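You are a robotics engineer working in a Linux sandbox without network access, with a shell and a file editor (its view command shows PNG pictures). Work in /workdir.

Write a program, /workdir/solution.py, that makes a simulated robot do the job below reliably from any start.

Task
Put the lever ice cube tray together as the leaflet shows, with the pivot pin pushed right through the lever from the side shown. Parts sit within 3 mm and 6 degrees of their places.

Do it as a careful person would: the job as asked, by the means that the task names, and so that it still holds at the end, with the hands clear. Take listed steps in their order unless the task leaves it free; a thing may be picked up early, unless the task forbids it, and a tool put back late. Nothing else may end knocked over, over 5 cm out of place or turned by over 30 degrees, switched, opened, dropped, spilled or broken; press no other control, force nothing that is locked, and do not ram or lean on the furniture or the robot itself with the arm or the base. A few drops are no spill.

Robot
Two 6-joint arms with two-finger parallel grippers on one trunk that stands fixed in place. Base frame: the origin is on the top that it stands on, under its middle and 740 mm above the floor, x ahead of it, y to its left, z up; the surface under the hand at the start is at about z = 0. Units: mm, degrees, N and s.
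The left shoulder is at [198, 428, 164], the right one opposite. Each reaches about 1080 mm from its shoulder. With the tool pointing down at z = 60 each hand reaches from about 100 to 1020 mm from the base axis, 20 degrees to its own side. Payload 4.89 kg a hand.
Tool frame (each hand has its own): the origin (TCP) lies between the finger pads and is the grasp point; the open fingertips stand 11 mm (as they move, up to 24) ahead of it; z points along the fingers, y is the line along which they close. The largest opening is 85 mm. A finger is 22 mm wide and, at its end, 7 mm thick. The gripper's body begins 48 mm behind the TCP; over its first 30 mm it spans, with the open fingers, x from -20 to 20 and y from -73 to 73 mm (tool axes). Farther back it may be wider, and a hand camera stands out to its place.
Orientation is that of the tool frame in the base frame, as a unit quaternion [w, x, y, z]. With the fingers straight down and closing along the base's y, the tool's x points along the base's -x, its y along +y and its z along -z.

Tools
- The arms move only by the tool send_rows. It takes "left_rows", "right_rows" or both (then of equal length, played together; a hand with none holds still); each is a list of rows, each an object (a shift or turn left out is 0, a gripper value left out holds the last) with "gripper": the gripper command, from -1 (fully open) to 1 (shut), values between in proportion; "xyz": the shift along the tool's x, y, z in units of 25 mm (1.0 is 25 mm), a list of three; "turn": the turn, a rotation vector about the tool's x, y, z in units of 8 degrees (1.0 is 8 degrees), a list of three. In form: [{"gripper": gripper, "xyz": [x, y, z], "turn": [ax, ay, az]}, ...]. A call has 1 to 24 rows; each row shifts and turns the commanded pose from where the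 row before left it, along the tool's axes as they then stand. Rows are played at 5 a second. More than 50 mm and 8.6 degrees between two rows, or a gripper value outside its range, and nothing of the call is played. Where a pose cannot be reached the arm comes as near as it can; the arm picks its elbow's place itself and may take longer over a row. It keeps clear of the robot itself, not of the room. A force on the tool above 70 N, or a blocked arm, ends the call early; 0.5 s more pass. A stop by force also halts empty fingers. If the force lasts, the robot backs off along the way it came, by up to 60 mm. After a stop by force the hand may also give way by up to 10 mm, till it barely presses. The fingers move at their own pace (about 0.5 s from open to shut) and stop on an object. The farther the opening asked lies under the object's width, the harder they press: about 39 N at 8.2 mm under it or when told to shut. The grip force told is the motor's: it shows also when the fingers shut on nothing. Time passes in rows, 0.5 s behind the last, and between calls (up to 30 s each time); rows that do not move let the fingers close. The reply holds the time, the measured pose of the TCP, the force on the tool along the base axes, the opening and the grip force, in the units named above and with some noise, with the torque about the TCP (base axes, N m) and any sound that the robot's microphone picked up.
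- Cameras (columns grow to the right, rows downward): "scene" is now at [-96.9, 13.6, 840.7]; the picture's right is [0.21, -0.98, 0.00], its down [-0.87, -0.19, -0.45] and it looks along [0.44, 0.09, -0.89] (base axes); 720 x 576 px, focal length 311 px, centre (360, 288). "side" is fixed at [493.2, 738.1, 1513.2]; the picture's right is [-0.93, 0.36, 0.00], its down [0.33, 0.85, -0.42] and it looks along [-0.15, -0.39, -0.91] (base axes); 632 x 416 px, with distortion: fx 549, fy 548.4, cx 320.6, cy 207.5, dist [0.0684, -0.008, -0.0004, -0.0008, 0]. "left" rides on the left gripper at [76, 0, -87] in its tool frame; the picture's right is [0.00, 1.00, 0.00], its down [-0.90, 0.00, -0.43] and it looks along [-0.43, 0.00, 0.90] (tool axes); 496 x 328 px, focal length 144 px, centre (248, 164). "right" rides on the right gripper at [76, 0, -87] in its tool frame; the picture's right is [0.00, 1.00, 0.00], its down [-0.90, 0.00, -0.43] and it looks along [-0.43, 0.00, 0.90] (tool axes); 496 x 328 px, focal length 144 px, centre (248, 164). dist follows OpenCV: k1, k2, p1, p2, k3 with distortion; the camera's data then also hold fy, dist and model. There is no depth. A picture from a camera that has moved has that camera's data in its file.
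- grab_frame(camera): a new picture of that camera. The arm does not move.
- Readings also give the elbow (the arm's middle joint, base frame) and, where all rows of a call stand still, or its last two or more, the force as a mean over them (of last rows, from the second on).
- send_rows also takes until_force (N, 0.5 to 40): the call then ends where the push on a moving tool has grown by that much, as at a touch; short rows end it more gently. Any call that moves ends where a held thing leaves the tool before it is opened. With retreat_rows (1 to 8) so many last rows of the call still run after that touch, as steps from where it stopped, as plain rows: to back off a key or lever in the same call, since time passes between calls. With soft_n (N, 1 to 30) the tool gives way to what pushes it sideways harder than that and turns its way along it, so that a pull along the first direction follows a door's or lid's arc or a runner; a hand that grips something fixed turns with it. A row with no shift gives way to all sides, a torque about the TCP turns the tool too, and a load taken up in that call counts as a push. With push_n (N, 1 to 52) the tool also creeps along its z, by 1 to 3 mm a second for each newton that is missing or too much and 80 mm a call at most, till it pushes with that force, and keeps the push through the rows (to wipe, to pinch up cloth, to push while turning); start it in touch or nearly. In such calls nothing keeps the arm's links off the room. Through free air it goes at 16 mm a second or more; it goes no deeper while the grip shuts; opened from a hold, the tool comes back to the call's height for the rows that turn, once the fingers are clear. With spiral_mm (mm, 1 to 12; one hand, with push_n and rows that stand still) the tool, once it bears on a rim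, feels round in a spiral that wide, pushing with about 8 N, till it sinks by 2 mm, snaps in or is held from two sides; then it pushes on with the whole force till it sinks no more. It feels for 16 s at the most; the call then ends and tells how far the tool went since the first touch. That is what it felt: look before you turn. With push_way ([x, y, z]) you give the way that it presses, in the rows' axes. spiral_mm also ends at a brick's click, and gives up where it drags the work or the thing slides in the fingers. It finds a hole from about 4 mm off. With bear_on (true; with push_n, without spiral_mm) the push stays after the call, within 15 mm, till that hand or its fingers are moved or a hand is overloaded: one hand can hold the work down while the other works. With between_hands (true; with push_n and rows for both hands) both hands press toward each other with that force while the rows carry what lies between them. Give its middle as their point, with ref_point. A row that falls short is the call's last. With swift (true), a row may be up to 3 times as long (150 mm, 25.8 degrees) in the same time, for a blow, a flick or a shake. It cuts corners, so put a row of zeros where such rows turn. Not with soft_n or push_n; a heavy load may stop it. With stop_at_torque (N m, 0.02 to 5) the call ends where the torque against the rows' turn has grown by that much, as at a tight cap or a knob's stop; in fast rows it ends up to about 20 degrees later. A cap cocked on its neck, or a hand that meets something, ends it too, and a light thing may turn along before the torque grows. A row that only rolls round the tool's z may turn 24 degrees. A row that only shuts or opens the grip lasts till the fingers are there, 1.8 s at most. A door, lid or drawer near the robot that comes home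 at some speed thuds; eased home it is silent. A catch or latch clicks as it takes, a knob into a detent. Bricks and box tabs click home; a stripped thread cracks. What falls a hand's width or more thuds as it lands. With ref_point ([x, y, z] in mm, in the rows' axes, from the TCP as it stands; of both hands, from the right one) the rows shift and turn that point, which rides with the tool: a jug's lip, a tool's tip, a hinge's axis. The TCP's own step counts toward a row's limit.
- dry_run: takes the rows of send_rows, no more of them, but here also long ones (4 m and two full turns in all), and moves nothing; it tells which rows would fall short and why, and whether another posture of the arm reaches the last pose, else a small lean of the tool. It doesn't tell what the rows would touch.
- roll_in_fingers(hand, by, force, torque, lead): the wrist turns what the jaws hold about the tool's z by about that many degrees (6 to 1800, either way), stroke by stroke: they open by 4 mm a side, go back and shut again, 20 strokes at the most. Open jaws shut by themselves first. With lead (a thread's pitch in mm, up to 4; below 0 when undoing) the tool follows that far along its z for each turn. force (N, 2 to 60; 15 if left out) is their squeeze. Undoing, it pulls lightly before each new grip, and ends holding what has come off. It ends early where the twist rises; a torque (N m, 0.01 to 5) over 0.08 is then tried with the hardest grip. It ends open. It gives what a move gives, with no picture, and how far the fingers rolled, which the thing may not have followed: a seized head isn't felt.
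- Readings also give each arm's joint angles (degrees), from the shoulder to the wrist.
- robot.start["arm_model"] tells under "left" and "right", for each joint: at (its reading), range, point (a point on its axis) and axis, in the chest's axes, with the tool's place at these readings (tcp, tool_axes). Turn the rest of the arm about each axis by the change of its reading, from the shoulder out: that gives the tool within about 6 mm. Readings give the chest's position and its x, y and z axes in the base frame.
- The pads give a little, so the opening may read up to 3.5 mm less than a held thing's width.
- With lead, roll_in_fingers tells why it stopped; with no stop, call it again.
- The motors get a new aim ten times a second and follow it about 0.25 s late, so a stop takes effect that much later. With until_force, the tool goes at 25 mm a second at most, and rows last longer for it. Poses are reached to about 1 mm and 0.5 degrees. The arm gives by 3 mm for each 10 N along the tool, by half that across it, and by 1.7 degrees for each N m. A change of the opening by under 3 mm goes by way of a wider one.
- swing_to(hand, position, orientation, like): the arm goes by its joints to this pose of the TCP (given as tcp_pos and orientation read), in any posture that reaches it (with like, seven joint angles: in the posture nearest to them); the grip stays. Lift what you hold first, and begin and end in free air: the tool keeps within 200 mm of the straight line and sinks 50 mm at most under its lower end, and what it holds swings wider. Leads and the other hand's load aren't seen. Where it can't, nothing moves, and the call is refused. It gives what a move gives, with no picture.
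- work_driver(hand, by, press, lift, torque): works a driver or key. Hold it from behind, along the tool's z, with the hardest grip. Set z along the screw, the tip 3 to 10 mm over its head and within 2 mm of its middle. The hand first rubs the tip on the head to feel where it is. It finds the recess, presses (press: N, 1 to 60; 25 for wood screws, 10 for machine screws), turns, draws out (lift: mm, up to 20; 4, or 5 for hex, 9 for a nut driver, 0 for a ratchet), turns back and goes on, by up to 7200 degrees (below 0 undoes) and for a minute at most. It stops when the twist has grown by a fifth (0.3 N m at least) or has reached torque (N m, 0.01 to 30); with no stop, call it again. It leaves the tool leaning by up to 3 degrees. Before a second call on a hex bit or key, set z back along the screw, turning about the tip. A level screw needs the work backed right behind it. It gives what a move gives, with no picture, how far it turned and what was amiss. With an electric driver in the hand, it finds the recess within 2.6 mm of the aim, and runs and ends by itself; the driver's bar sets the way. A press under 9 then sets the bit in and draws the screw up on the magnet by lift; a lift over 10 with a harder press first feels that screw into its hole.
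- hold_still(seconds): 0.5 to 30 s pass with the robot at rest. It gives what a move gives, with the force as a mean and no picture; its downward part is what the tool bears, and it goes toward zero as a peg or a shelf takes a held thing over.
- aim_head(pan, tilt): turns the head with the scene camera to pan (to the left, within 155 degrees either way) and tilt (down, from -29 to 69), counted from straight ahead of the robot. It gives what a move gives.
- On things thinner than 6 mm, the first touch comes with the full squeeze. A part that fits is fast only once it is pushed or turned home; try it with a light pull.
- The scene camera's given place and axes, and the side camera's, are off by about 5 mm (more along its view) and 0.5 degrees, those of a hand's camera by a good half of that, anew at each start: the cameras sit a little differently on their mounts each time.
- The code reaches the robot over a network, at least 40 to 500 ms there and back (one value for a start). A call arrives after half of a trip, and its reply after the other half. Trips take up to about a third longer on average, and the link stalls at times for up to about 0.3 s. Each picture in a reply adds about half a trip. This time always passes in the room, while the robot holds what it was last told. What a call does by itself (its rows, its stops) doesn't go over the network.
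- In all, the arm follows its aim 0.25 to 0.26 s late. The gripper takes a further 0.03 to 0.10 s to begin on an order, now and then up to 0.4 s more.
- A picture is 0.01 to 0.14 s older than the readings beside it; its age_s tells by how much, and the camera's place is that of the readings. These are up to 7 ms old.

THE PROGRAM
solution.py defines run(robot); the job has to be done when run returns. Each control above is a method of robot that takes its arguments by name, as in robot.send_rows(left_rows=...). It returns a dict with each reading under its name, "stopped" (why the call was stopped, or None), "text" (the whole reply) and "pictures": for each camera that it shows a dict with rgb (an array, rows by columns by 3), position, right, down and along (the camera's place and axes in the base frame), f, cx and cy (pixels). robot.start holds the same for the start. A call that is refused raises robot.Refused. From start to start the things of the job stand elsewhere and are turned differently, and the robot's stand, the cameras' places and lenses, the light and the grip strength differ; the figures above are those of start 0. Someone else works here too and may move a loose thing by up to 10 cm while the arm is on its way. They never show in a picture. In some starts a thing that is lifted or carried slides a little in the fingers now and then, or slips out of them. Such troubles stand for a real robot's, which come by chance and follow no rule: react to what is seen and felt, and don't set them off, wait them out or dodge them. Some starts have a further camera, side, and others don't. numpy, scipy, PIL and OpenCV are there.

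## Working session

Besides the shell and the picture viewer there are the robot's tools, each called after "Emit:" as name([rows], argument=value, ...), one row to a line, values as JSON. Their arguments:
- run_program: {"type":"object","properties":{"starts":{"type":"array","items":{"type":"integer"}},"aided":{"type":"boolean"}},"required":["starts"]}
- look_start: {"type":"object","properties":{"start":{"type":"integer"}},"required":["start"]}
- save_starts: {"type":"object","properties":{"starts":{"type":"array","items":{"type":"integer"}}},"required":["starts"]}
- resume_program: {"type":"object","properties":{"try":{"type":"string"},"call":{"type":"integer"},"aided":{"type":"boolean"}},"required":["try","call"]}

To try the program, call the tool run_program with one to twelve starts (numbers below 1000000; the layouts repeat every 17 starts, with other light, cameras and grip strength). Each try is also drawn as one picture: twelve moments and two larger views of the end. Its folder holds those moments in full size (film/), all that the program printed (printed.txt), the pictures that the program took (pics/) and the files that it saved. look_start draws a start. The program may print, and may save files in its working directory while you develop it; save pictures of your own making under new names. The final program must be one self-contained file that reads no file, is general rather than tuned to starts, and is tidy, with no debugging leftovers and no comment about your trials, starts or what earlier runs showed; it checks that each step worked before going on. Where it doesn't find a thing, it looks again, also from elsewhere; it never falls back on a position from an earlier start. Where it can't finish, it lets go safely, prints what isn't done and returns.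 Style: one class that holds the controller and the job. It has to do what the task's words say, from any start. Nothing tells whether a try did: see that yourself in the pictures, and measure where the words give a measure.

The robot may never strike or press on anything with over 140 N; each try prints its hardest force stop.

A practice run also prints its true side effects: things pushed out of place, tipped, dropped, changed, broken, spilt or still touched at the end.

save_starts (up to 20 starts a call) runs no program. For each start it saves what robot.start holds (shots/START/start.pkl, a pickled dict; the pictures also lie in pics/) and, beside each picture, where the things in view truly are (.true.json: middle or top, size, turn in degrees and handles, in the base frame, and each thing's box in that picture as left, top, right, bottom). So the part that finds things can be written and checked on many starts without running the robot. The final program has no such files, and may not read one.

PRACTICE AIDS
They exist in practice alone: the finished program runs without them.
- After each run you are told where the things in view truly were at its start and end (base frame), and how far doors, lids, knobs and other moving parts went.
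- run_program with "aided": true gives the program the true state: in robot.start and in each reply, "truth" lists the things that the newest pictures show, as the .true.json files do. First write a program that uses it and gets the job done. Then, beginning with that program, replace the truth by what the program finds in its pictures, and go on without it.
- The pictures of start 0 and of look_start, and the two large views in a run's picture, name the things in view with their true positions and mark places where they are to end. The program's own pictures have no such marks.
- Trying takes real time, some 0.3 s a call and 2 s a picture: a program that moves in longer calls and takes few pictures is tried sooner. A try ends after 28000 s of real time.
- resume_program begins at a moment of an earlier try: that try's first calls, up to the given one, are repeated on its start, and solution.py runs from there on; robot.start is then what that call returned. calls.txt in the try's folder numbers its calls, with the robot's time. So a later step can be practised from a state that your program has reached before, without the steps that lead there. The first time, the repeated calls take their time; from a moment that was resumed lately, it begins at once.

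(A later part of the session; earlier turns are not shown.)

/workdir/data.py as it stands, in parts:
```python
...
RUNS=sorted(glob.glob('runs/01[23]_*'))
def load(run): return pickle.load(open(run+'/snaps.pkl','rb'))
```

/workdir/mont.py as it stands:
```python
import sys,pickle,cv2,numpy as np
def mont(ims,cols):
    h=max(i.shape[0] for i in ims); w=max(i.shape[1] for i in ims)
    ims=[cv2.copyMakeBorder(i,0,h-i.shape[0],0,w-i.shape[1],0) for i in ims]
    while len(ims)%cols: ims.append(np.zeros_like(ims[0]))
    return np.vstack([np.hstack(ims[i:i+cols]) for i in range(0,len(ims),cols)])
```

```bash
cd /workdir && ls && cat src/a_head.py
```

```text
ba.py
base.py
data.py
dbg.py
e1.py
e2.py
e3.py
e4.py
e5.py
e6.py
kin.py
lay.py
leaf.py
lg.py
mont.py
pics
rect.py
runs
shots
show.py
solution.py
src
start0
t1.py
t2.py
t_search.py
v
vt.py
"""Assembles the lever ice cube tray: spine, six dividers, link rail, lever, pivot pin.

Units are mm, degrees and N. Poses are 4 x 4 matrices. A part's frame has x along its
length, y the way the fingers close on it and z up from its foot. The tray's frame is the
pan's, with x toward the spine's post.
"""
from types import SimpleNamespace

import cv2
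import numpy as np
from scipy.spatial.transform import Rotation


def frame(x=0.0, y=0.0, z=0.0, yaw=0.0, pitch=0.0, roll=0.0):
    pose = np.eye(4)
    pose[:3, :3] = Rotation.from_euler("ZYX", [yaw, pitch, roll], degrees=True).as_matrix()
    pose[:3, 3] = x, y, z
    return pose


def inverse(pose):
    return np.linalg.inv(pose)


def apply(pose, points):
    return np.asarray(points, float) @ pose[:3, :3].T + pose[:3, 3]


def heading(pose):
    """The turn of a pose about the vertical, told by its y axis."""
    return np.degrees(np.arctan2(-pose[0, 1], pose[1, 1]))


def wrap(angle, period=360.0):
    return (angle + period / 2) % period - period / 2


def gap(a, b):
    """Distance and angle between two poses."""
    step = inverse(a) @ b
    return np.linalg.norm(step[:3, 3]), np.degrees(Rotation.from_matrix(step[:3, :3]).magnitude())


def lattice(box, spacing):
    """Points that fill a box (x0, x1, y0, y1, z0, z1)."""
    axes = [np.linspace(lo, hi, int(np.ceil((hi - lo) / spacing)) + 1)
            for lo, hi in zip(box[::2], box[1::2])]
    return np.stack(np.meshgrid(*axes, indexing="ij"), -1).reshape(-1, 3)


def ramp(value, low, high):
    return np.clip((value - low) / (high - low), 0, 1)


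def nudge(step):
    """The pose of a small shift and rotation vector."""
    pose = frame(*step[:3])
    pose[:3, :3] = Rotation.from_rotvec(step[3:], degrees=True).as_matrix()
    return pose


def mirrored(*strokes):
    """Strokes together with their mirror images across the part's long axis."""
    return [(x0, sign * y0, x1, sign * y1, *rest) for x0, y0, x1, y1, *rest in strokes for sign in (1, -1)]


def box_distance(points, box):
    outside = np.maximum(np.array(box[::2]) - points, points - np.array(box[1::2]))
    return np.linalg.norm(np.maximum(outside, 0), axis=-1) + np.minimum(outside.max(-1), 0)


# The robot.
HANDS = ("left", "right")
SIDE = {"left": 1.0, "right": -1.0}
OTHER = {"left": "right", "right": "left"}
DOWN = frame(pitch=180)
UPPER_ARM, FOREARM, WRIST_OFFSET, WRIST_LINK, TOOL_LENGTH = 425.0, 392.0, 134.0, 100.0, 242.0
CAMERA = frame(76.4, 0, -86.6) @ frame(pitch=-25.42) @ frame(yaw=90)
WORK_AREA = (-150, 850, -750, 750)
TRUNK = [(-60, 60, -60, 60, 0, 100), (-140, 50, -45, 45, 80, 135), (-250, 10, -35, 35, 100, 900)]

# The parts: their outer boxes and their places in the tray.
SLOTS = (-85.0, -51.0, -17.0, 17.0, 51.0, 85.0)
STAND_SLOTS = (-105.0, -63.0, -21.0, 21.0, 63.0, 105.0)
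FLOOR, PLATE, PIVOT_X, PIVOT_Z = 4.0, 32.0, 107.5, 58.0
EXTENT = {
    "pan": (-125, 125, -52, 52, 0, 38),
    "spine": (-121, 121, -1.3, 1.3, 0, 62),
    "divider": (-47.5, 47.5, -1.3, 1.3, 0, 48),
    "rail": (-96, 96, -15, 15, 0, 11),
    "lever": (-103, 103, -15, 15, 0, 19),
    "pin": (-16, 24, -7.5, 7.5, 0, 15),
    "spine stand": (-80, 80, -20, 20, 0, 16),
    "divider stand": (-125, 125, -36, 36, 0, 17),
    "rail rest": (-73, 73, -25, 25, 0, 15),
    "leaflet": (-297, 0, -210, 210, -3, 0),
}
LEAFLET_SLOPE = 63.0

# How things look. A patch is a colour, a rectangle (x0, x1, y0, y1, z) and the width of
# the border beyond which the table shows. A stroke (x0, y0, x1, y1, z, width) is an edge,
# or a thin line if it has a width.
TABLE_TINT = (-0.23, 0.14)
PATCHES = {
    "pan": ("grey", (-120, 120, -47, 47, 38), 12),
    "spine stand": ("wood", (-77, 77, -17, 17, 9), 9),
    "divider stand": ("wood", (-121, 121, -32, 32, 17), 10),
    "rail": ("yellow", (-93, 93, -12, 12, 9), 8),
    "lever": ("red", (-100, 100, -7, 7, 15), 9),
    "pin": ("dark", (-13, -3, -4.5, 4.5, 9), 8),
    "leaflet": ("white", (-287, -10, -200, 200, 0), 22),
}
STROKES = {
    "pan": mirrored((-116, 50.8, 116, 50.8, 38, 2.4))
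    + [(x, -43, x, 43, 38, 2.4) for x in (-123.8, 123.8)],
    "spine stand": mirrored((-58, 20, 58, 20, 5, 0), (62, 20, 79, 20, 16, 0), (-79, 20, -62, 20, 16, 0),
                            (80, 4, 80, 19, 16, 0), (-80, 4, -80, 19, 16, 0)),
    "divider stand": mirrored((-123, 36, 123, 36, 17, 0)) + [(x, -34, x, 34, 17, 0) for x in (-125, 125)],
    "spine": [(-118, 0, 95, 0, 32, 2.6), (101, 0, 114, 0, 62, 2.6), (-121, -.4, -121, .4, 32, 0),
              (116.5, -.4, 116.5, .4, 62, 0)] + [(x, -.4, x, .4, 31, 6) for x in SLOTS],
    "divider": [(-45, 0, -11, 0, 32, 2.6), (11, 0, 45, 0, 32, 2.6), (-6, 0, 6, 0, 48, 2.6)]
    + [(x, -.4, x, .4, 32, 0) for x in (-47.5, 47.5)],
    "rail": mirrored((-94, 15, 94, 15, 11, 0), (96, 11, 96, 14, 11, 0), (-96, 11, -96, 14, 11, 0))
    + [(x, -8, x, 8, 6, 4.5) for x in SLOTS],
    "lever": mirrored((-100, 11, 79, 11, 15, 0), (84, 7, 101, 7, 19, 0), (103, 3, 103, 6, 19, 0),
                      (53, 15, 59, 15, 7, 0), (-87, 15, -81, 15, 7, 0))
    + [(-103, -8, -103, 8, 17, 0), (85, 0, 101, 0, 19, 4)],
    "pin": mirrored((-14, 7.5, -2, 7.5, 10, 0), (0, 4, 0, 6, 12, 0))
    + [(-16, -4, -16, 4, 14, 0), (3, 0, 20, 0, 7.5, 5), (24, -.4, 24, .4, 7.5, 0)],
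}


class Trouble(Exception):
    """A step can't be finished."""
```

```bash
cd /workdir && cat src/b_motion.py
```

```text
class TrayJob:
    def __init__(self, robot):
        self.robot = robot
        self.state = dict(robot.start)
        chest = np.array(self.state["chest position"], float)
        self.base = {h: chest + self.state["arm_model"][h]["point"][0] for h in HANDS}
        self.mount = {h: CAMERA for h in HANDS}
        self.load = {h: None for h in HANDS}
        self.known = {}
        self.tray_height = EXTENT["pan"][5]

    # ------------------------------------------------------------------ readings and moves

    def call(self, control, **arguments):
        reply = getattr(self.robot, control)(**arguments)
        self.state.update(reply)
        return reply

    def tool(self, hand):
        w, x, y, z = self.state[hand + "_orientation"]
        pose = frame(*self.state[hand + "_tcp_pos"])
        pose[:3, :3] = Rotation.from_quat([x, y, z, w]).as_matrix()
        return pose

    def width(self, hand):
        return self.state[hand + "_width"]

    @staticmethod
    def tip_reach(width):
        """How far the fingertips stand ahead of the TCP at an opening."""
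        return np.sqrt(57.15 ** 2 - (width / 2 - 6.2) ** 2) - 33.0

    @staticmethod
    def rows_between(start, poses):
        rows = []
        for pose in poses:
            step = inverse(start) @ pose
            turn = Rotation.from_matrix(step[:3, :3]).as_rotvec(degrees=True)
            rows.append({"xyz": (step[:3, 3] / 25).tolist(), "turn": (turn / 8).tolist()})
            start = pose
        return rows

    @staticmethod
    def line(start, end, stride):
        """Evenly spaced poses on the straight way to end."""
        distance, angle = gap(start, end)
        count = int(max(1, np.ceil(distance / stride), np.ceil(angle / 7)))
        turn = Rotation.from_matrix(start[:3, :3].T @ end[:3, :3]).as_rotvec()
        poses = []
        for share in np.arange(1, count + 1) / count:
            pose = start + (end - start) * share
            pose[:3, :3] = start[:3, :3] @ Rotation.from_rotvec(turn * share).as_matrix()
            poses.append(pose)
        return poses

    def follow(self, hand, poses, opening=None, **guard):
        """Plays a path; gives the reason if it was stopped on the way."""
        rows = self.rows_between(self.tool(hand), poses)
        if opening is not None:
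            rows[0]["gripper"] = 1 - opening / 42.5
        if not guard:
            rows.append({})
        for first in range(0, len(rows), 24):
            reply = self.call("send_rows", **{hand + "_rows": rows[first:first + 24]}, **guard)
            if reply["stopped"]:
                return reply["stopped"]
        return None

    def shift(self, hand, target, stride=15.0, opening=None, **guard):
        return self.follow(hand, self.line(self.tool(hand), target, stride), opening, **guard)

    def settle(self, hand, target, within=0.45, tries=5):
        """Works off what the arm has left of a move."""
        for _ in range(tries):
            distance, angle = gap(self.tool(hand), target)
            if distance < within and angle < 0.6 * within:
                break
            if self.shift(hand, target):
                break

    def set_opening(self, hand, opening):
        self.call("send_rows", **{hand + "_rows": [{"gripper": 1 - opening / 42.5}]})

    # ------------------------------------------------------------------ reach and clearance

    def posture(self, hand, pose):
        """The arm's joints and links for a tool pose, or None where it is out of reach."""
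        mirror = np.array([1.0, -SIDE[hand], 1.0])
        along, across = pose[:3, 2] * mirror, -pose[:3, 0] * mirror
        wrist = (pose[:3, 3] - self.base[hand]) * mirror - TOOL_LENGTH * along
        radius = np.hypot(*wrist[:2])
        if radius < WRIST_OFFSET + 15:
            return None
        swing = np.arctan2(wrist[1], wrist[0]) - np.arcsin(WRIST_OFFSET / radius)
        ahead = np.array([np.cos(swing), np.sin(swing), 0])
        aside = np.array([-ahead[1], ahead[0], 0])
        link = np.cross(along, aside)
        link /= np.linalg.norm(link)
        knuckle = wrist - WRIST_LINK * link
        span = np.hypot(knuckle @ ahead, knuckle[2])
        roll = np.degrees(np.arctan2(np.cross(link, across) @ along, link @ across))
        if not 158 < span < 800 or abs(roll) > 172 or abs(along @ aside) > 0.95:
            return None
        lift = np.arctan2(knuckle @ ahead, knuckle[2]) - np.arccos(
            (span ** 2 + UPPER_ARM ** 2 - FOREARM ** 2) / (2 * span * UPPER_ARM))
        elbow = UPPER_ARM * (np.sin(lift) * ahead + [0, 0, np.cos(lift)])
        links = np.array([[0, 0, -120], [0, 0, 0], 150 * aside, elbow + 138 * aside,
                          knuckle - WRIST_OFFSET * aside, knuckle, wrist])
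        return SimpleNamespace(swing=np.degrees(swing), roll=roll, span=span,
                               links=links * mirror + self.base[hand])

    def hand_boxes(self, width):
        """Boxes round the fingers, their links, the palm and the camera, in the tool frame."""
        tip, inner = self.tip_reach(width), width / 2
        boxes = [(-38, 38, -45, 45, -150, -62), (-20, 20, -25, 25, -62, -47),
                 (55, 95, -17, 17, -115, -72), (-80, 0, -22, 22, -165, -110)]
        for x, near, far, back, front in ((11, inner, inner + 8, tip - 8, tip),
                                          (11, inner, inner + 14, tip - 38, tip - 8),
                                          (19, inner + 2, inner + 27, tip - 56, tip - 38),
                                          (19, 12, max(62, inner + 31), -90, tip - 56)):
            boxes += [(-x, x, near, far, back, front), (-x, x, -far, -near, back, front)]
        return boxes

    def obstacles(self, skip=()):
        solids = [(np.eye(4), box) for box in TRUNK]
        for name, pose in self.known.items():
            if name in skip:
                continue
            box = EXTENT[name]
            if name == "pan":
                box = box[:5] + (self.tray_height,)
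            elif name == "divider stand":
                box = (-125, 125, -50, 50, 0, 54)
            elif name == "leaflet":
                box = box[:4] + (-120, 0)
            solids.append((inverse(pose), box))
        return solids

    def clearance(self, hand, poses, width, load=None, skip=()):
        """The room that hand, wrist and load have at each pose; below zero if blocked."""
        body = np.vstack([lattice(box, 20) for box in self.hand_boxes(width)])
        carried = np.empty((0, 3))
        if load is not None:
            carried = apply(load.grip, lattice(EXTENT[load.name], 15))
        solids = self.obstacles(skip)
        rooms = []
        for pose in poses:
            arm = self.posture(hand, pose)
            if arm is None:
                return np.full(len(poses), -np.inf)
            points, cargo = apply(pose, np.vstack([body, carried])), apply(pose, carried)
            room = np.inf
            for to_box, box in solids:
                room = min(room, box_distance(apply(to_box, points), box).min(),
                           box_distance(apply(to_box, arm.links[4:]), box).min() - 60)
            for start, end, radius in zip(arm.links[:3], arm.links[1:4], (72, 64, 58)):
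                if len(cargo):
                    share = np.clip((cargo - start) @ (end - start) / np.sum((end - start) ** 2), 0, 1)
                    nearest = start + share[:, None] * (end - start)
                    room = min(room, np.linalg.norm(cargo - nearest, axis=1).min() - radius)
            rooms.append(room)
        return np.array(rooms)

    def arc(self, hand, start, end, stride):
        """Poses on the way round the arm's base, with the wrist turning the way that it can."""
        def coordinates(pose):
            offset = pose[:2, 3] - self.base[hand][:2]
            level = frame(yaw=-heading(pose)) @ pose @ DOWN
            return np.array([np.degrees(np.arctan2(offset[1], offset[0])), np.hypot(*offset),
                             pose[2, 3], heading(pose),
                             np.degrees(np.arctan2(level[0, 2], level[2, 2]))])

        def roll(values):
            swing = -SIDE[hand] * values[0] - np.degrees(np.arcsin(min(1, WRIST_OFFSET / values[1])))
            return swing + SIDE[hand] * values[3]

        first, last = coordinates(start), coordinates(end)
        for values, pose in ((first, start), (last, end)):
            arm = self.posture(hand, pose)
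            wanted = arm.roll if arm else wrap(roll(values))
            values[3] += SIDE[hand] * 360 * np.round((wanted - roll(values)) / 360)
        change = last - first
        length = np.linalg.norm([np.radians(change[0]) * max(first[1], last[1]), change[1], change[2]])
        count = int(max(1, np.ceil(length / stride), np.ceil(np.hypot(*change[3:]) / 7.5)))
        poses = []
        for share in np.arange(1, count + 1) / count:
            bearing, radius, z, yaw, lean = first + change * share
            x, y = self.base[hand][:2] + radius * frame(yaw=bearing)[:2, 0]
            poses.append(frame(x, y, z, yaw, lean) @ DOWN)
        return poses

    def routes(self, hand, start, end):
        """Ways from one pose to another, the most direct first."""
        stride = 40.0 if self.load[hand] is None else 28.0

        def moved(pose, height, outward):
            offset = pose[:2, 3] - self.base[hand][:2]
            radius = np.hypot(*offset)
            reach = np.clip(radius, 330, 520) if outward else radius
            via = pose.copy()
            via[:2, 3] = self.base[hand][:2] + offset * reach / radius
            via[2, 3] = max(height, pose[2, 3])
            return via

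        top = max(start[2, 3], end[2, 3])
        plans = [[], [moved(start, top, False), moved(end, top, False)]]
        for height in (top, top + 25, 150, 200, 340):
            if height >= top:
                plans.append([moved(start, height, False), moved(end, height, False)])
                plans.append([moved(start, height, True), moved(end, height, True)])
                plans.append([moved(start, 0, True), moved(start, height, True),
                              moved(end, height, True), moved(end, 0, True)])
        for vias in plans:
            path, last = [], start
            for pose in vias + [end]:
                if max(gap(last, pose)) > 1.5 or pose is end:
                    path += self.arc(hand, last, pose, stride)
                    last = pose
            yield path

    def in_reach(self, hand, path):
        """Asks the robot whether the arm can follow a path without meeting its own body."""
        picks = np.unique(np.linspace(0, len(path) - 1, 24).round().astype(int))
        rows = self.rows_between(self.tool(hand), [path[i] for i in picks])
        try:
            return "fall short" not in self.robot.dry_run(**{hand + "_rows": rows})["text"]
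        except self.robot.Refused:
            return False

    def route(self, hand, target, opening=None, then=()):
        """A clear path to target from which the poses in then can be reached too, or None."""
        start = self.tool(hand)
        width, load = max(self.width(hand), opening or 0), self.load[hand]
        at_start, at_end = self.clearance(hand, [start, target], width, load)
        if at_end < 3:
            return None
        refusals = 0
        for path in self.routes(hand, start, target):
            fine = [pose for ends in zip([start] + path, path) for pose in self.line(*ends, 16)]
            places = np.array([pose[:3, 3] for pose in fine])
            needed = np.minimum(at_start - 2 + 0.4 * np.linalg.norm(places - start[:3, 3], axis=1),
                                at_end - 2 + 0.4 * np.linalg.norm(places - target[:3, 3], axis=1))
            if np.all(self.clearance(hand, fine, width, load) >= np.minimum(needed, 16)):
                if self.in_reach(hand, path + list(then)):
                    return path
                refusals += 1
                if refusals == 4:
                    break
        return None

    def go(self, hand, target, opening=None, then=()):
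        """Moves through free air; False if there is no clear way."""
        path = self.route(hand, target, opening, then)
        if path is None:
            return False
        stop = self.follow(hand, path, opening)
        if stop and "left the tool" not in stop:
            print("stopped on the way:", stop)
        return not stop and gap(self.tool(hand), target)[0] < 8

    def park(self, hand):
        """Takes a hand out to its own side, clear of the work and of the other arm."""
        for yaw in (-60, -150, 30):
            spot = frame(260, SIDE[hand] * 790, 320, -SIDE[hand] * yaw) @ DOWN
            if np.linalg.norm((self.tool(hand) - spot)[:3, 3]) < 20 or self.go(hand, spot):
                return
        raise Trouble(f"the {hand} hand finds no clear way aside")
```

```bash
cd /workdir && cat src/c_vision.py
```

```text
    # ------------------------------------------------------------------ pictures

    def look(self, hand):
        picture = self.call("grab_frame", camera=hand)["pictures"][hand]
        return self.make_view(hand, picture, self.tool(hand), self.width(hand))

    def make_view(self, hand, picture, tool, width):
        """A picture with its colours told relative to the table, and the fingers masked out."""
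        axes = np.array([picture["right"], picture["down"], picture["along"]]).T
        tool = tool.copy()
        tool[:3, :3] = Rotation.from_matrix(axes @ CAMERA[:3, :3].T).as_matrix()
        view = SimpleNamespace(hand=hand, tool=tool, focal=picture["f"],
                               centre=np.array([picture["cx"], picture["cy"]]) - 0.5)
        rgb = np.ascontiguousarray(picture["rgb"][..., :3])
        free = np.ones(rgb.shape[:2], np.uint8)
        for box in self.hand_boxes(width)[4:] + [(-20, 20, -45, 45, -90, -47)]:
            corners = self.project(view, apply(tool, lattice(box[:4] + (max(box[4], -85), box[5]), 999)))
            cv2.fillConvexPoly(free, cv2.convexHull(np.clip(corners, -3000, 3000).astype(np.int32)), 0)
        free[int(0.86 * len(free)):] = 0
        view.free = cv2.erode(free, np.ones((7, 7), np.uint8), borderValue=0).astype(np.float32)

        smooth = cv2.GaussianBlur(rgb.astype(np.float32), (0, 0), 0.6) + 3
        bluish = (view.free > 0) & (smooth[..., 2] > 1.12 * smooth[..., 0]) & (smooth[..., 1] > 50)
        table = np.median(smooth[bluish], axis=0) if bluish.sum() > 200 else np.array([118., 146., 162.])
        view.image = (smooth / table).astype(np.float32)
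        red, green, blue = np.moveaxis(np.log(view.image), -1, 0)
        warm, cool = red - green + TABLE_TINT[0], blue - green + TABLE_TINT[1]
        hue, strength = np.degrees(np.arctan2(-cool, warm)), np.hypot(warm, cool)
        light = (red + green + blue) / 3
        bare = ramp((warm * TABLE_TINT[0] + cool * TABLE_TINT[1]) / np.dot(TABLE_TINT, TABLE_TINT), 0.35, 0.75)
        lit = ramp(light, -1.1, -0.8)
        grey = (1 - bare) * ramp(strength, 0.26, 0.16) * lit
        brightness = rgb.mean(-1).astype(np.uint8)
        shade = np.log((cv2.medianBlur(brightness, 51) + 3.0) / smooth.mean(-1))
        colours = {
            "table": bare * lit,
            "grey": grey,
            "white": grey * ramp(light, 0, 0.25),
            "red": ramp(strength, 0.15, 0.3) * ramp(hue, -25, -5) * ramp(hue, 46, 36),
            "wood": ramp(strength, 0.06, 0.18) * ramp(hue, 33, 44) * ramp(hue, 76, 66) * lit,
            "yellow": ramp(strength, 0.08, 0.22) * ramp(hue, 62, 72) * ramp(hue, 135, 115),
            "dark": np.maximum(ramp(shade, 0.15, 0.5), 0.6 * grey) * (1 - 0.7 * bare),
            "lit": ramp(light, -1.0, -0.7),
        }
        view.colour = {name: layer.astype(np.float32) for name, layer in colours.items()}
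        return view

    def project(self, view, points, mount=None):
        camera = view.tool @ (self.mount[view.hand] if mount is None else mount)
        local = (points - camera[:3, 3]) @ camera[:3, :3]
        return local[..., :2] / np.maximum(local[..., 2:], 1.0) * view.focal + view.centre

    @staticmethod
    def sample(layer, pixels, smooth=cv2.INTER_LINEAR):
        """Reads a picture between its pixels; outside it there is zero."""
        pixels = np.clip(pixels, -99, 9999).astype(np.float32)
        pieces = [cv2.remap(layer, pixels[first:first + 30000], None, smooth)
                  for first in range(0, len(pixels), 30000)]
        return np.concatenate(pieces)

    def seen(self, views, colours, points, dark_hides=True):
        """The mean colours of points over several views, and how well each point shows."""
        total, weights = np.zeros((len(colours),) + points.shape[:-1]), np.zeros(points.shape[:-1])
        for view in views:
            pixels = self.project(view, points)
            weight = self.sample(view.free * view.colour["lit"] if dark_hides else view.free, pixels)
            weight = weight * (500 / np.linalg.norm(points[:, :1] - apply(view.tool, CAMERA[:3, 3]), axis=-1)) ** 3
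            weights += weight
            total += [weight * self.sample(view.colour[colour], pixels) for colour in colours]
        return total / (weights + 1e-6), ramp(weights, 0, 0.15)

    def patch_score(self, name, views, poses):
        """How well a thing's colour fills its patch, with bare table round it; 1 is the best."""
        colour, (x0, x1, y0, y1, z), border = PATCHES[name]
        pitch = np.sqrt((x1 - x0) * (y1 - y0) / 28)
        inside = lattice((x0, x1, y0, y1, z, z), pitch)
        around = lattice((x0 - border, x1 + border, y0 - border, y1 + border, z, z), pitch * 1.2)
        around = around[box_distance(around, (x0, x1, y0, y1, -99, 99)) > border - 0.1]
        points = np.einsum("nij,mj->nmi", poses[:, :3, :3], np.vstack([inside, around])) + poses[:, None, :3, 3]
        (own, table), shown = self.seen(views, (colour, "table"), points, name != "pin")
        count = len(inside)
        filled = np.mean((own * shown + 0.4 * (1 - shown))[:, :count], axis=1)
        framed = np.mean(((1 - own) * (0.5 + 0.5 * table) * shown + 0.6 * (1 - shown))[:, count:], axis=1)
        return filled * framed

    def search(self, name, views, rest, near=None, radius=np.inf):
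        """Finds a thing by its colour. rest is its pose at the origin; gives pose and score."""
        colour, (x0, x1, y0, y1, z), _ = PATCHES[name]
        middle = apply(rest, [(x0 + x1) / 2, 0, z])
        centred = frame(-middle[0], -middle[1]) @ rest
        step = np.clip((y1 - y0) / 5, 4, 30)
        spots = lattice(WORK_AREA + (middle[2], middle[2]), step)
        if near is not None:
            spots = spots[np.linalg.norm(spots[:, :2] - near[:2, 3], axis=1) < radius]
        if not len(spots):
            return None, 0.0
        (own,), shown = self.seen(views, (colour,), spots[:, None], name != "pin")
        spots = spots[(own * shown)[:, 0] > 0.4]
        if not len(spots):
            return None, 0.0

        def poses_at(places):
            poses = np.tile(np.eye(4), (len(places), 1, 1))
            poses[:, :3, :3] = Rotation.from_euler("z", places[:, 2:], degrees=True).as_matrix()
            poses[:, :2, 3] = places[:, :2]
            return poses @ centred

        turn = np.clip(1.2 * np.degrees((y1 - y0) / (x1 - x0)), 5, 15)
        yaws = {"pin": [0.0], "leaflet": np.arange(0, 360, 15.0)}.get(name, np.arange(0, 180, turn))
        spots = spots[::1 + len(spots) * len(yaws) // 12000]
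        places = np.array([(x, y, yaw) for x, y, _ in spots for yaw in yaws])
        moves = lattice((-1, 1, -1, 1, -1, 1), 1) * [step, step, turn / 2]
        places = places[np.argsort(-self.patch_score(name, views, poses_at(places)))[:12]]
        for scale in (1.5, 1, 1, 0.5, 0.5, 0.25, 0.12):
            tries = places[:, None] + scale * moves
            scores = self.patch_score(name, views, poses_at(tries.reshape(-1, 3))).reshape(len(places), -1)
            places = tries[np.arange(len(places)), scores.argmax(1)]
        best = scores.max(1).argmax()
        return poses_at(places)[best], scores.max()

    @staticmethod
    def stroke_samples(strokes):
        """Points on strokes, their directions and their widths."""
        points, directions, widths = [], [], []
        for x0, y0, x1, y1, z, width in strokes:
            length = np.hypot(x1 - x0, y1 - y0)
            count = int(np.clip(length / 3, 3, 40))
            points += list(np.linspace((x0, y0, z), (x1, y1, z), count))
            directions += [((x1 - x0) / length, (y1 - y0) / length, 0)] * count
            widths += [width] * count
        return np.array(points), np.array(directions), np.array(widths, float)

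    def stroke_profiles(self, view, pose, samples, offsets, mount=None):
        """Across each visible stroke point: how much the picture looks like that stroke."""
        points, directions, widths = samples
        pixels = self.project(view, apply(pose, points), mount)
        tangent = self.project(view, apply(pose, points + directions), mount) - pixels
        normal = tangent[:, ::-1] * [1, -1] / (np.linalg.norm(tangent, axis=1)[:, None] + 1e-9)
        sideways = np.cross(directions, [0, 0, 1]) * widths[:, None] / 2
        half = np.abs(np.sum((self.project(view, apply(pose, points + sideways), mount) - pixels) * normal, 1))
        shown = self.sample(view.free, pixels[:, None])[:, 0] > 0.99

        def slope(shift):
            spots = pixels[:, None] + (offsets + shift[:, None])[..., None] * normal[:, None]
            return (self.sample(view.image, spots + 0.5 * normal[:, None], cv2.INTER_CUBIC)
                    - self.sample(view.image, spots - 0.5 * normal[:, None], cv2.INTER_CUBIC))

        half = np.where(widths > 0, np.hypot(half, 0.9), 0)
        product = np.mean(slope(-half) * slope(half), axis=-1)
        strength = np.sqrt(np.maximum(np.where(widths[:, None] > 0, -product, product), 0))
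        peaks = np.zeros_like(strength)
        middle = strength[:, 1:-1]
        peaks[:, 1:-1] = (middle >= strength[:, :-2]) * (middle > strength[:, 2:]) * middle ** 2 / (middle ** 2 + 0.05 ** 2)
        return shown, normal, peaks

    def fit(self, name, pose, views, freedom=(4, 4, 0, 0, 0, 3), reach=5.0, calibrate=False):
        """Fits a thing's strokes to pictures; freedom tells how far each coordinate may be off.

        Gives the pose, the share of the strokes that were found and the uncertainty left.
        """
        samples = self.stroke_samples(STROKES[name])
        spread = np.array(tuple(freedom) + ((2, 2, 4, 0.4, 0.4, 0.4) if calibrate else (0,) * 6), float)
        loose = np.flatnonzero(spread)
        values = np.zeros(12)

        def unpack(trial):
            return pose @ nudge(trial[:6]), CAMERA @ nudge(trial[6:]) if calibrate else None

        for span in (reach, reach / 2, 2.0):
            offsets = np.arange(-span - 1, span + 1.01, 0.125)
            current, mount = unpack(values)
            slopes, peaks = [], []
            for view in views:
                shown, normal, found = self.stroke_profiles(view, current, samples, offsets, mount)
                pixels = self.project(view, apply(current, samples[0]), mount)
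                columns = []
                for index in loose:
                    moved, turned = unpack(values + 0.1 * np.eye(12)[index])
                    change = self.project(view, apply(moved, samples[0]), turned) - pixels
                    columns.append(np.sum(change * normal, 1) / 0.1)
                slopes.append(np.array(columns).T[shown])
                peaks.append(found[shown])
            slopes, peaks = np.vstack(slopes), np.vstack(peaks)
            if len(slopes) < 10:
                return pose, 0.0, spread[:6]
            step, prior = np.zeros(len(loose)), np.diag(1 / spread[loose] ** 2)
            for sigma in np.geomspace(0.6 * span, max(0.5, span / 6), 8):
                match = peaks * np.exp(-0.5 * ((offsets - (slopes @ step)[:, None]) / sigma) ** 2)
                support = match.sum(1)
                aim = match @ offsets / (support + 1e-9)
                weight = 2 * support / (support + 0.4)
                system = slopes.T @ (weight[:, None] * slopes) + prior
                step = np.linalg.solve(system, slopes.T @ (weight * aim) - prior @ values[loose])
            values[loose] += step
        current, mount = unpack(values)
        if calibrate:
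            self.mount[views[0].hand] = mount
        doubt = np.zeros(12)
        doubt[loose] = np.sqrt(np.diag(np.linalg.inv(system)))
        return current, float(np.minimum(support, 1).mean()), doubt[:6]
```

```bash
cd /workdir && cat src/proto.py; cat data.py vt.py t_search.py show.py
```

```text
    def call(self, control, **arguments):
        reply = getattr(self.robot, control)(**arguments)
        self.state.update(reply)
        self.log.append(dict(control=control,args=arguments,tag=self.tag,reply={k:v for k,v in reply.items() if k not in('pictures',)}))
        return reply
    def snap(self, hand, tag):
        r = self.call('grab_frame', camera=hand)
        self.saved.append(dict(tag=tag, hand=hand, pic=r['pictures'][hand], tool=self.tool(hand), width=self.width(hand), truth=r.get('truth')))
        self.learn(r.get('truth') or [])
    def learn(self, truth):
        d=[]
        for t in truth:
            n={'ice cube pan':'pan','slotted spine':'spine','link rail':'rail','pivot pin':'pin'}.get(t['name'],t['name'])
            x,y,_=t['centre']; T=frame(x,y,t['foot_top_z'][0],t['yaw'])
            if n=='divider': d.append(T@frame(yaw=90)); continue
            if n=='pin': T=T@frame(yaw=90)@frame(-4)
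            if n=='leaflet': T=T@frame(yaw=90)@frame(-96)@frame(yaw=180,pitch=LEAFLET_SLOPE)
            self.true[n]=T
            if n not in self.taken: self.known[n]=T
        if d: self.divs=d
    def say(self,h,tag,target=None):
        s=self.state; T=self.tool(h)
        off='' if target is None else np.round((inverse(target)@T)[:3,3],1)
        print(f"{s['t']:.0f} {tag}: off {off} F {np.round(np.array(s[h+'_ft_force'])@T[:3,:3],1)} M {s[h+'_torque']} w {self.width(h)} g {s[h+'_grasp_force']} stop {str(s['stopped'])[:40]} snd {s.get('sound')}")
    def inhand(self,hand,tag,truth):
        L=self.load[hand]
        if not L or not truth: return
        n={'spine':'slotted spine','rail':'link rail','pin':'pivot pin'}.get(L.name,L.name)
        E=self.tool(hand)@L.grip
        c=apply(E,[(EXTENT[L.name][0]+EXTENT[L.name][1])/2,0,EXTENT[L.name][5]/2])
        C=[t for t in truth if t['name']==n]
        if not C: print('      inhand',tag,'not in truth'); return
        t=min(C,key=lambda t:np.linalg.norm(t['centre']-c))
        print('      inhand',tag,np.round((t['centre']-c)@E[:3,:3],1),'tilt',t['tilt'],t['foot_top_z'])
    def grips(self,name):
        z,w,offs={'spine':(12,2.6,(0,)),'divider':(20,2.6,(-21,)) if self.last else (33.5,2.6,(0,)),'rail':(1,30,(0,)),'lever':(3,22,(0,30,-30,60,-60)),'pin':(1,15,(-16,))}[name]
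        for lean in (0,10,-10,20,-20,30,-30,40,-40):
            for off in offs:
                for flip in (180,0):
                    o=off if name!='divider' or flip==180 else -off
                    yield abs(lean)*15+abs(off), frame(o,0,z+11*abs(np.sin(np.radians(lean))),flip,lean)@DOWN@frame(z=-self.tip_reach(w)),w
    def move_part(self,hand,name,find,seats,lift,enter):
        up=lambda d,T: frame(z=d)@T
        opts=[]
        now=self.posture(hand,self.tool(hand))
        for cost,G,w in self.grips(name):
            a=self.posture(hand,find()@G)
            if not a or not self.posture(hand,up(lift,find()@G)): continue
            for k,S in enumerate(seats()):
                b=self.posture(hand,S@G)
                if b and self.posture(hand,up(enter+40,S@G)) and self.clearance(hand,[S@G],w+10,skip=('pan',name))[0]>5:
                    opts.append((cost+abs(a.roll-b.roll)+.3*abs(a.roll-(now.roll if now else 0)),len(opts),G,w,k))
        for _,_,G,w,k in sorted(opts):
            opening=w+26
            P=find()@G
            if self.go(hand,up(min(55,lift+10),P),opening,then=[P,up(lift,P)]): break
        else: raise Trouble('no grip '+name)
        print(name,'grip',np.round(G[:3,3]),np.round(G[:3,0],2))
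        for attempt in range(4):
            self.tag=name+' pick'
            before=find()
            self.snap(hand,name+' hover')
            if gap(before,find())[0]>4:
                print('MOVED',name,gap(before,find())); self.go(hand,up(min(55,lift+10),find()@G),opening); self.snap(hand,name+' hover')
            P=find()@G
            self.shift(hand,up(25,P),opening=opening)
            self.shift(hand,P,5,until_force=8); self.settle(hand,P,tries=2)
            self.set_opening(hand,0); self.say(hand,name+' grip',P)
            self.taken.add(name); self.known.pop(name,None)
            self.load[hand]=SimpleNamespace(name=name,grip=inverse(G))
            self.tag=name+' lift'; t0=self.state['t']
            self.shift(hand,up(lift,P),10)
            self.inhand(hand,'lifted',self.state.get('truth'))
            if self.width(hand)>1.2:
                self.snap(hand,name+' lifted')
                self.tag=name+' carry'
                ok=self.go(hand,up(enter+35,seats()[k]@G),then=[seats()[k]@G])
                if ok: break
                if self.width(hand)>1.2: raise Trouble('no way '+name)
            T=self.tool(hand)
            print('SLIP',self.tag,round(self.state['t']-t0,1),np.round((T-P)[:3,3]),self.state['stopped'])
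            self.inhand(hand,'slipped',self.state.get('truth'))
            self.load[hand]=None; self.taken.discard(name)
            self.shift(hand,up(40,T),opening=85); self.snap(hand,name+' dropped')
            n={'spine':'slotted spine','rail':'link rail','pin':'pivot pin'}.get(name,name)
            C=[t for t in self.saved[-1]['truth'] if t['name']==n]
            print('   now',[(t['centre'],t['yaw'],t['tilt'],t['foot_top_z']) for t in C if name!='divider' or t['foot_top_z'][1] not in (52,53)])
            for yaw in (0,90,180,270):
                if self.go(hand,frame(T[0,3],T[1,3],230,yaw)@frame(-40)@DOWN@frame(*-CAMERA[:3,3]),85): self.snap(hand,name+' dropped')
            if np.linalg.norm((T-P)[:2,3])>8 and (name in('divider','spine') or not C or C[0]['tilt']%90>3):
                if name=='spine': raise Trouble('spine lost')
                return k
            if not self.go(hand,up(min(55,lift+10),find()@G),opening): raise Trouble('no way back')
        self.tag=name+' place'
        self.snap(hand,name+' over'); self.inhand(hand,'over',self.saved[-1]['truth'])
        S=seats()[k]@G
        if name=='pin':
            A=seats()[k]@frame(-32)@G
            self.shift(hand,up(30,A)); self.shift(hand,A,8,until_force=6); self.settle(hand,A); self.snap(hand,'pin level')
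            for d in (22,10,0):
                stop=self.shift(hand,seats()[k]@frame(-d)@G,2,until_force=6); self.say(hand,f'pin {d}',S)
                if stop: break
        else:
            self.shift(hand,up(enter+4,S)); self.settle(hand,up(enter+4,S))
            if name in('lever','rail'): self.snap(hand,name+' near')
            self.shift(hand,up(-3,S),4,until_force=8); self.say(hand,name+' in',S)
            for dx,dy in ((0,1),(0,-1),(1.5,0),(-1.5,0),(0,2),(0,-2)):
                if (self.tool(hand)-S)[2,3]<5: break
                self.snap(hand,name+' stuck')
                self.shift(hand,up(enter+3,S@frame(dx,dy))); self.settle(hand,up(enter+3,S@frame(dx,dy)))
                self.shift(hand,up(-3,S@frame(dx,dy)),4,until_force=8); self.say(hand,name+f' retry {dx} {dy}',S)
        if self.width(hand)<1.2: print('SLIP',self.tag,round(self.state['t']-t0,1))
        self.tag=name+' release'
        self.set_opening(hand,w+10); self.load[hand]=None
        self.shift(hand,up(70,self.tool(hand)),15); self.snap(hand,name+' done')
        n={'spine':'slotted spine','rail':'link rail','pin':'pivot pin'}.get(name,name)
        for t in self.saved[-1]['truth']:
            if t['name']==n:
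                c=apply(inverse(seats()[k]),t['centre'])
                if np.linalg.norm(c[:2])<20 or name!='divider': print('   placed',np.round(c,1),t['yaw'],t['tilt'],t['foot_top_z'],'pan',np.round(self.known['pan'][:2,3]),round(heading(self.known['pan'])))
        return k
    def job(self):
        self.true={}; self.taken=set(); self.divs=[]
        self.learn(self.robot.start['truth'])
        for h in HANDS:
            T=self.tool(h); T[2,3]=340; self.shift(h,T,30)
        for h in ('left','right'):
            self.park(OTHER[h])
            s=SIDE[h]
            for x,y,yaw in ((380,330,110),(330,130,160)):
                if self.go(h, frame(x,s*y,330,-s*yaw)@DOWN, 85): self.snap(h,'over')
                else: print('no overview',h,x,y)
            n=0
            for yaw in (0,180,90,270):
                T=self.known['pan']@frame(yaw=yaw)@frame(-60 if yaw%180==0 else 0,0,240 if n else 300)@DOWN@frame(*-CAMERA[:3,3])
                if self.go(h,T,85): self.snap(h,'cal'); n+=1
                if n==3: break
        pan=lambda: self.known['pan']
        first=0 if np.cos(np.radians(heading(pan())+45))>0 else 180
        turns=(first,first+180)
        k=self.move_part('right','spine',lambda:self.known['spine'],lambda:[pan()@frame(0,0,FLOOR,a) for a in turns],40,36)
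        tray=lambda: pan()@frame(yaw=turns[k])
        self.tray_height=66
        self.park('right')
        stand=self.known['divider stand']
        srcs=sorted(STAND_SLOTS,key=lambda a:np.linalg.norm((stand@frame(a)-pan())[:3,3]))
        for slot,src in zip(SLOTS,srcs):
            self.last=slot==85
            def find():
                T=self.known['divider stand']@frame(src,0,5,90)
                d=min(self.divs,key=lambda D:np.linalg.norm((D-T)[:3,3]))
                return d if np.linalg.norm((d-T)[:3,3])<5 else T
            self.move_part('left','divider',find,lambda:[tray()@frame(slot,0,FLOOR,a) for a in (90,-90)],52,34)
        self.park('left')
        self.move_part('right','rail',lambda:self.known['rail'],lambda:[tray()@frame(0,0,36,a) for a in (0,180)],40,17)
        self.move_part('right','lever',lambda:self.known['lever'],lambda:[tray()@frame(15.5,0,47)],40,18)
        self.move_part('right','pin',lambda:self.known['pin'],lambda:[tray()@frame(PIVOT_X,-7,PIVOT_Z-7.5,90)],70,20)
        self.park('right')
def run(robot):
    import pickle,sys
    j=TrayJob(robot); j.saved=[]; j.log=[]; j.tag=''; j.last=False
    out=sys.stdout; sys.stdout=open('log.txt','w')
    try: j.job()
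    except Trouble as e: print('trouble',e)
    finally:
        pickle.dump(j.saved,open('snaps.pkl','wb')); pickle.dump(j.log,open('log.pkl','wb')); sys.stdout.close(); sys.stdout=out
import pickle,glob,numpy as np,cv2,sys
exec(open('src/a_head.py').read())
NAMES={'ice cube pan':'pan','slotted spine':'spine','link rail':'rail','pivot pin':'pin'}
def true_pose(t):
    n=NAMES.get(t['name'],t['name']); x,y,_=t['centre']; T=frame(x,y,t['foot_top_z'][0],t['yaw'])
    if n=='divider': T=T@frame(yaw=90)
    if n=='pin': T=T@frame(yaw=90)@frame(-4); T[2,3]=t['centre'][2]-7.5 if t['centre'][2]>10 else 0
    if n=='leaflet': T=T@frame(yaw=90)@frame(-96)@frame(yaw=180,pitch=63)
    return n,T
def truths(s):
    D={}
    for t in s['truth']:
        n,T=true_pose(t); D.setdefault(n,[]).append(T)
    return D
RUNS=sorted(glob.glob('runs/01[23]_*'))
def load(run): return pickle.load(open(run+'/snaps.pkl','rb'))
from data import *
import time
src=''.join(open(f'src/{n}.py').read() for n in('a_head','b_motion','c_vision'))
exec(src)
class R: start=pickle.load(open('shots/0/start.pkl','rb'))
np.set_printoptions(precision=2,suppress=True,linewidth=190)
def job(): return TrayJob(R)
def view(j,s): return j.make_view(s['hand'],s['pic'],s['tool'],s['width'])
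def bias(s): return np.array(s['pic']['position'])-(s['tool']@CAMERA)[:3,3]
def err(P,T,period=180,b=0):
    P=P.copy(); P[:3,3]+=b
    d=inverse(T)@P; return np.array([d[0,3],d[1,3],d[2,3],wrap(heading(P)-heading(T),period)])
def draw(j,v,s,name,pose,k=3,im=None,col=(0,255,0)):
    if im is None: im=cv2.resize(s['pic']['rgb'][...,::-1],None,fx=k,fy=k,interpolation=cv2.INTER_CUBIC)
    for u in j.project(v,apply(pose,j.stroke_samples(STROKES[name])[0])): cv2.circle(im,tuple(int(a) for a in np.clip((u+.5)*k-.5,-9,9999).round()),0,col,2)
    return im
from vt import *
REST={'pan':frame(),'spine stand':frame(),'divider stand':frame(),'rail':frame(z=12),'lever':frame(),'pin':frame(),'leaflet':frame(pitch=63)}
for run in RUNS[6:]+RUNS[:6]:
    S=load(run); j=job(); O=[s for s in S if s['tag']=='over' and s['hand']=='right']
    V=[view(j,s) for s in O]; T={}
    for s in S[:10]: T.update(truths(s))
    t=time.time(); out=[]
    for n in REST:
        P,sc=j.search(n,V,REST[n])
        if n not in T or P is None: out.append(f'{n[:5]} {sc:.2f} ?'); continue
        if n=='pin': e=[*(apply(P,[-8,0,0])-apply(T[n][0],[-8,0,0])),0]
        else: e=err(P,T[n][0],360 if n=='leaflet' else 180)
        out.append(f'{n[:5]} {sc:.2f} {e[0]:4.0f}{e[1]:4.0f}{e[3]:3.0f}')
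    print(run[13:],' |'.join(out),f'{time.time()-t:.1f}s')
import sys,pickle,cv2,numpy as np
from mont import mont
S=pickle.load(open(sys.argv[1]+'/snaps.pkl','rb'))
idx=[int(a) for a in sys.argv[3:]] or range(len(S))
ims=[]
for i in idx:
    s=S[i]; im=s['pic']['rgb'][...,::-1].copy()
    cv2.putText(im,f"{i} {s['hand'][0]} {s['tag']}",(4,14),0,.5,(0,255,255)); ims.append(im)
cv2.imwrite('v/a.png',mont(ims,int(sys.argv[2])))
print(len(S))
```

```bash
cd /workdir && nproc && ls runs | head -80 && python - <<'E'
from data import *
S=load(RUNS[8]); print(RUNS[8])
for i,s in enumerate(S): print(i,s['hand'][0],s['tag'],end=' | ')
E
python show.py $(ls -d runs/013_* | sed -n 3p) 3 0 1 2 3 4 5 6 7 8 9 10 11
```

```text
2
002_start4
003_start11
004_start11
005_start11
006_start11
007_start11
008_start11
009_start11
010_start11
010_start3
011_start21
012_start17
012_start18
012_start19
012_start21
012_start22
012_start25
013_start18
013_start20
013_start21
013_start23
013_start24
013_start26
013_start27
013_start29
013_start30
013_start31
013_start32
013_start33
runs/013_start21
0 l over | 1 l over | 2 l cal | 3 l cal | 4 l cal | 5 r over | 6 r over | 7 r cal | 8 r cal | 9 r cal | 10 r spine hover | 11 r spine lifted | 12 r spine over | 13 r spine done | 14 l divider hover | 15 l divider lifted | 16 l divider over | 17 l divider done | 18 l divider hover | 19 l divider lifted | 20 l divider over | 21 l divider done | 22 l divider hover | 23 l divider lifted | 24 l divider over | 25 l divider done | 26 l divider hover | 27 l divider lifted | 28 l divider over | 29 l divider done | 30 l divider hover | 31 l divider lifted | 32 l divider over | 33 l divider done | 34 l divider hover | 35 l divider lifted | 36 l divider over | 37 l divider done | 38 r rail hover | 39 r rail lifted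 | 40 r rail over | 41 r rail near | 42 r rail done | 43 r lever hover | 44 r lever lifted | 45 r lever over | 46 r lever near | 47 r lever done | 48 r pin hover | 49 r pin lifted | 50 r pin over | 51 r pin level | 52 r pin done | 53
```

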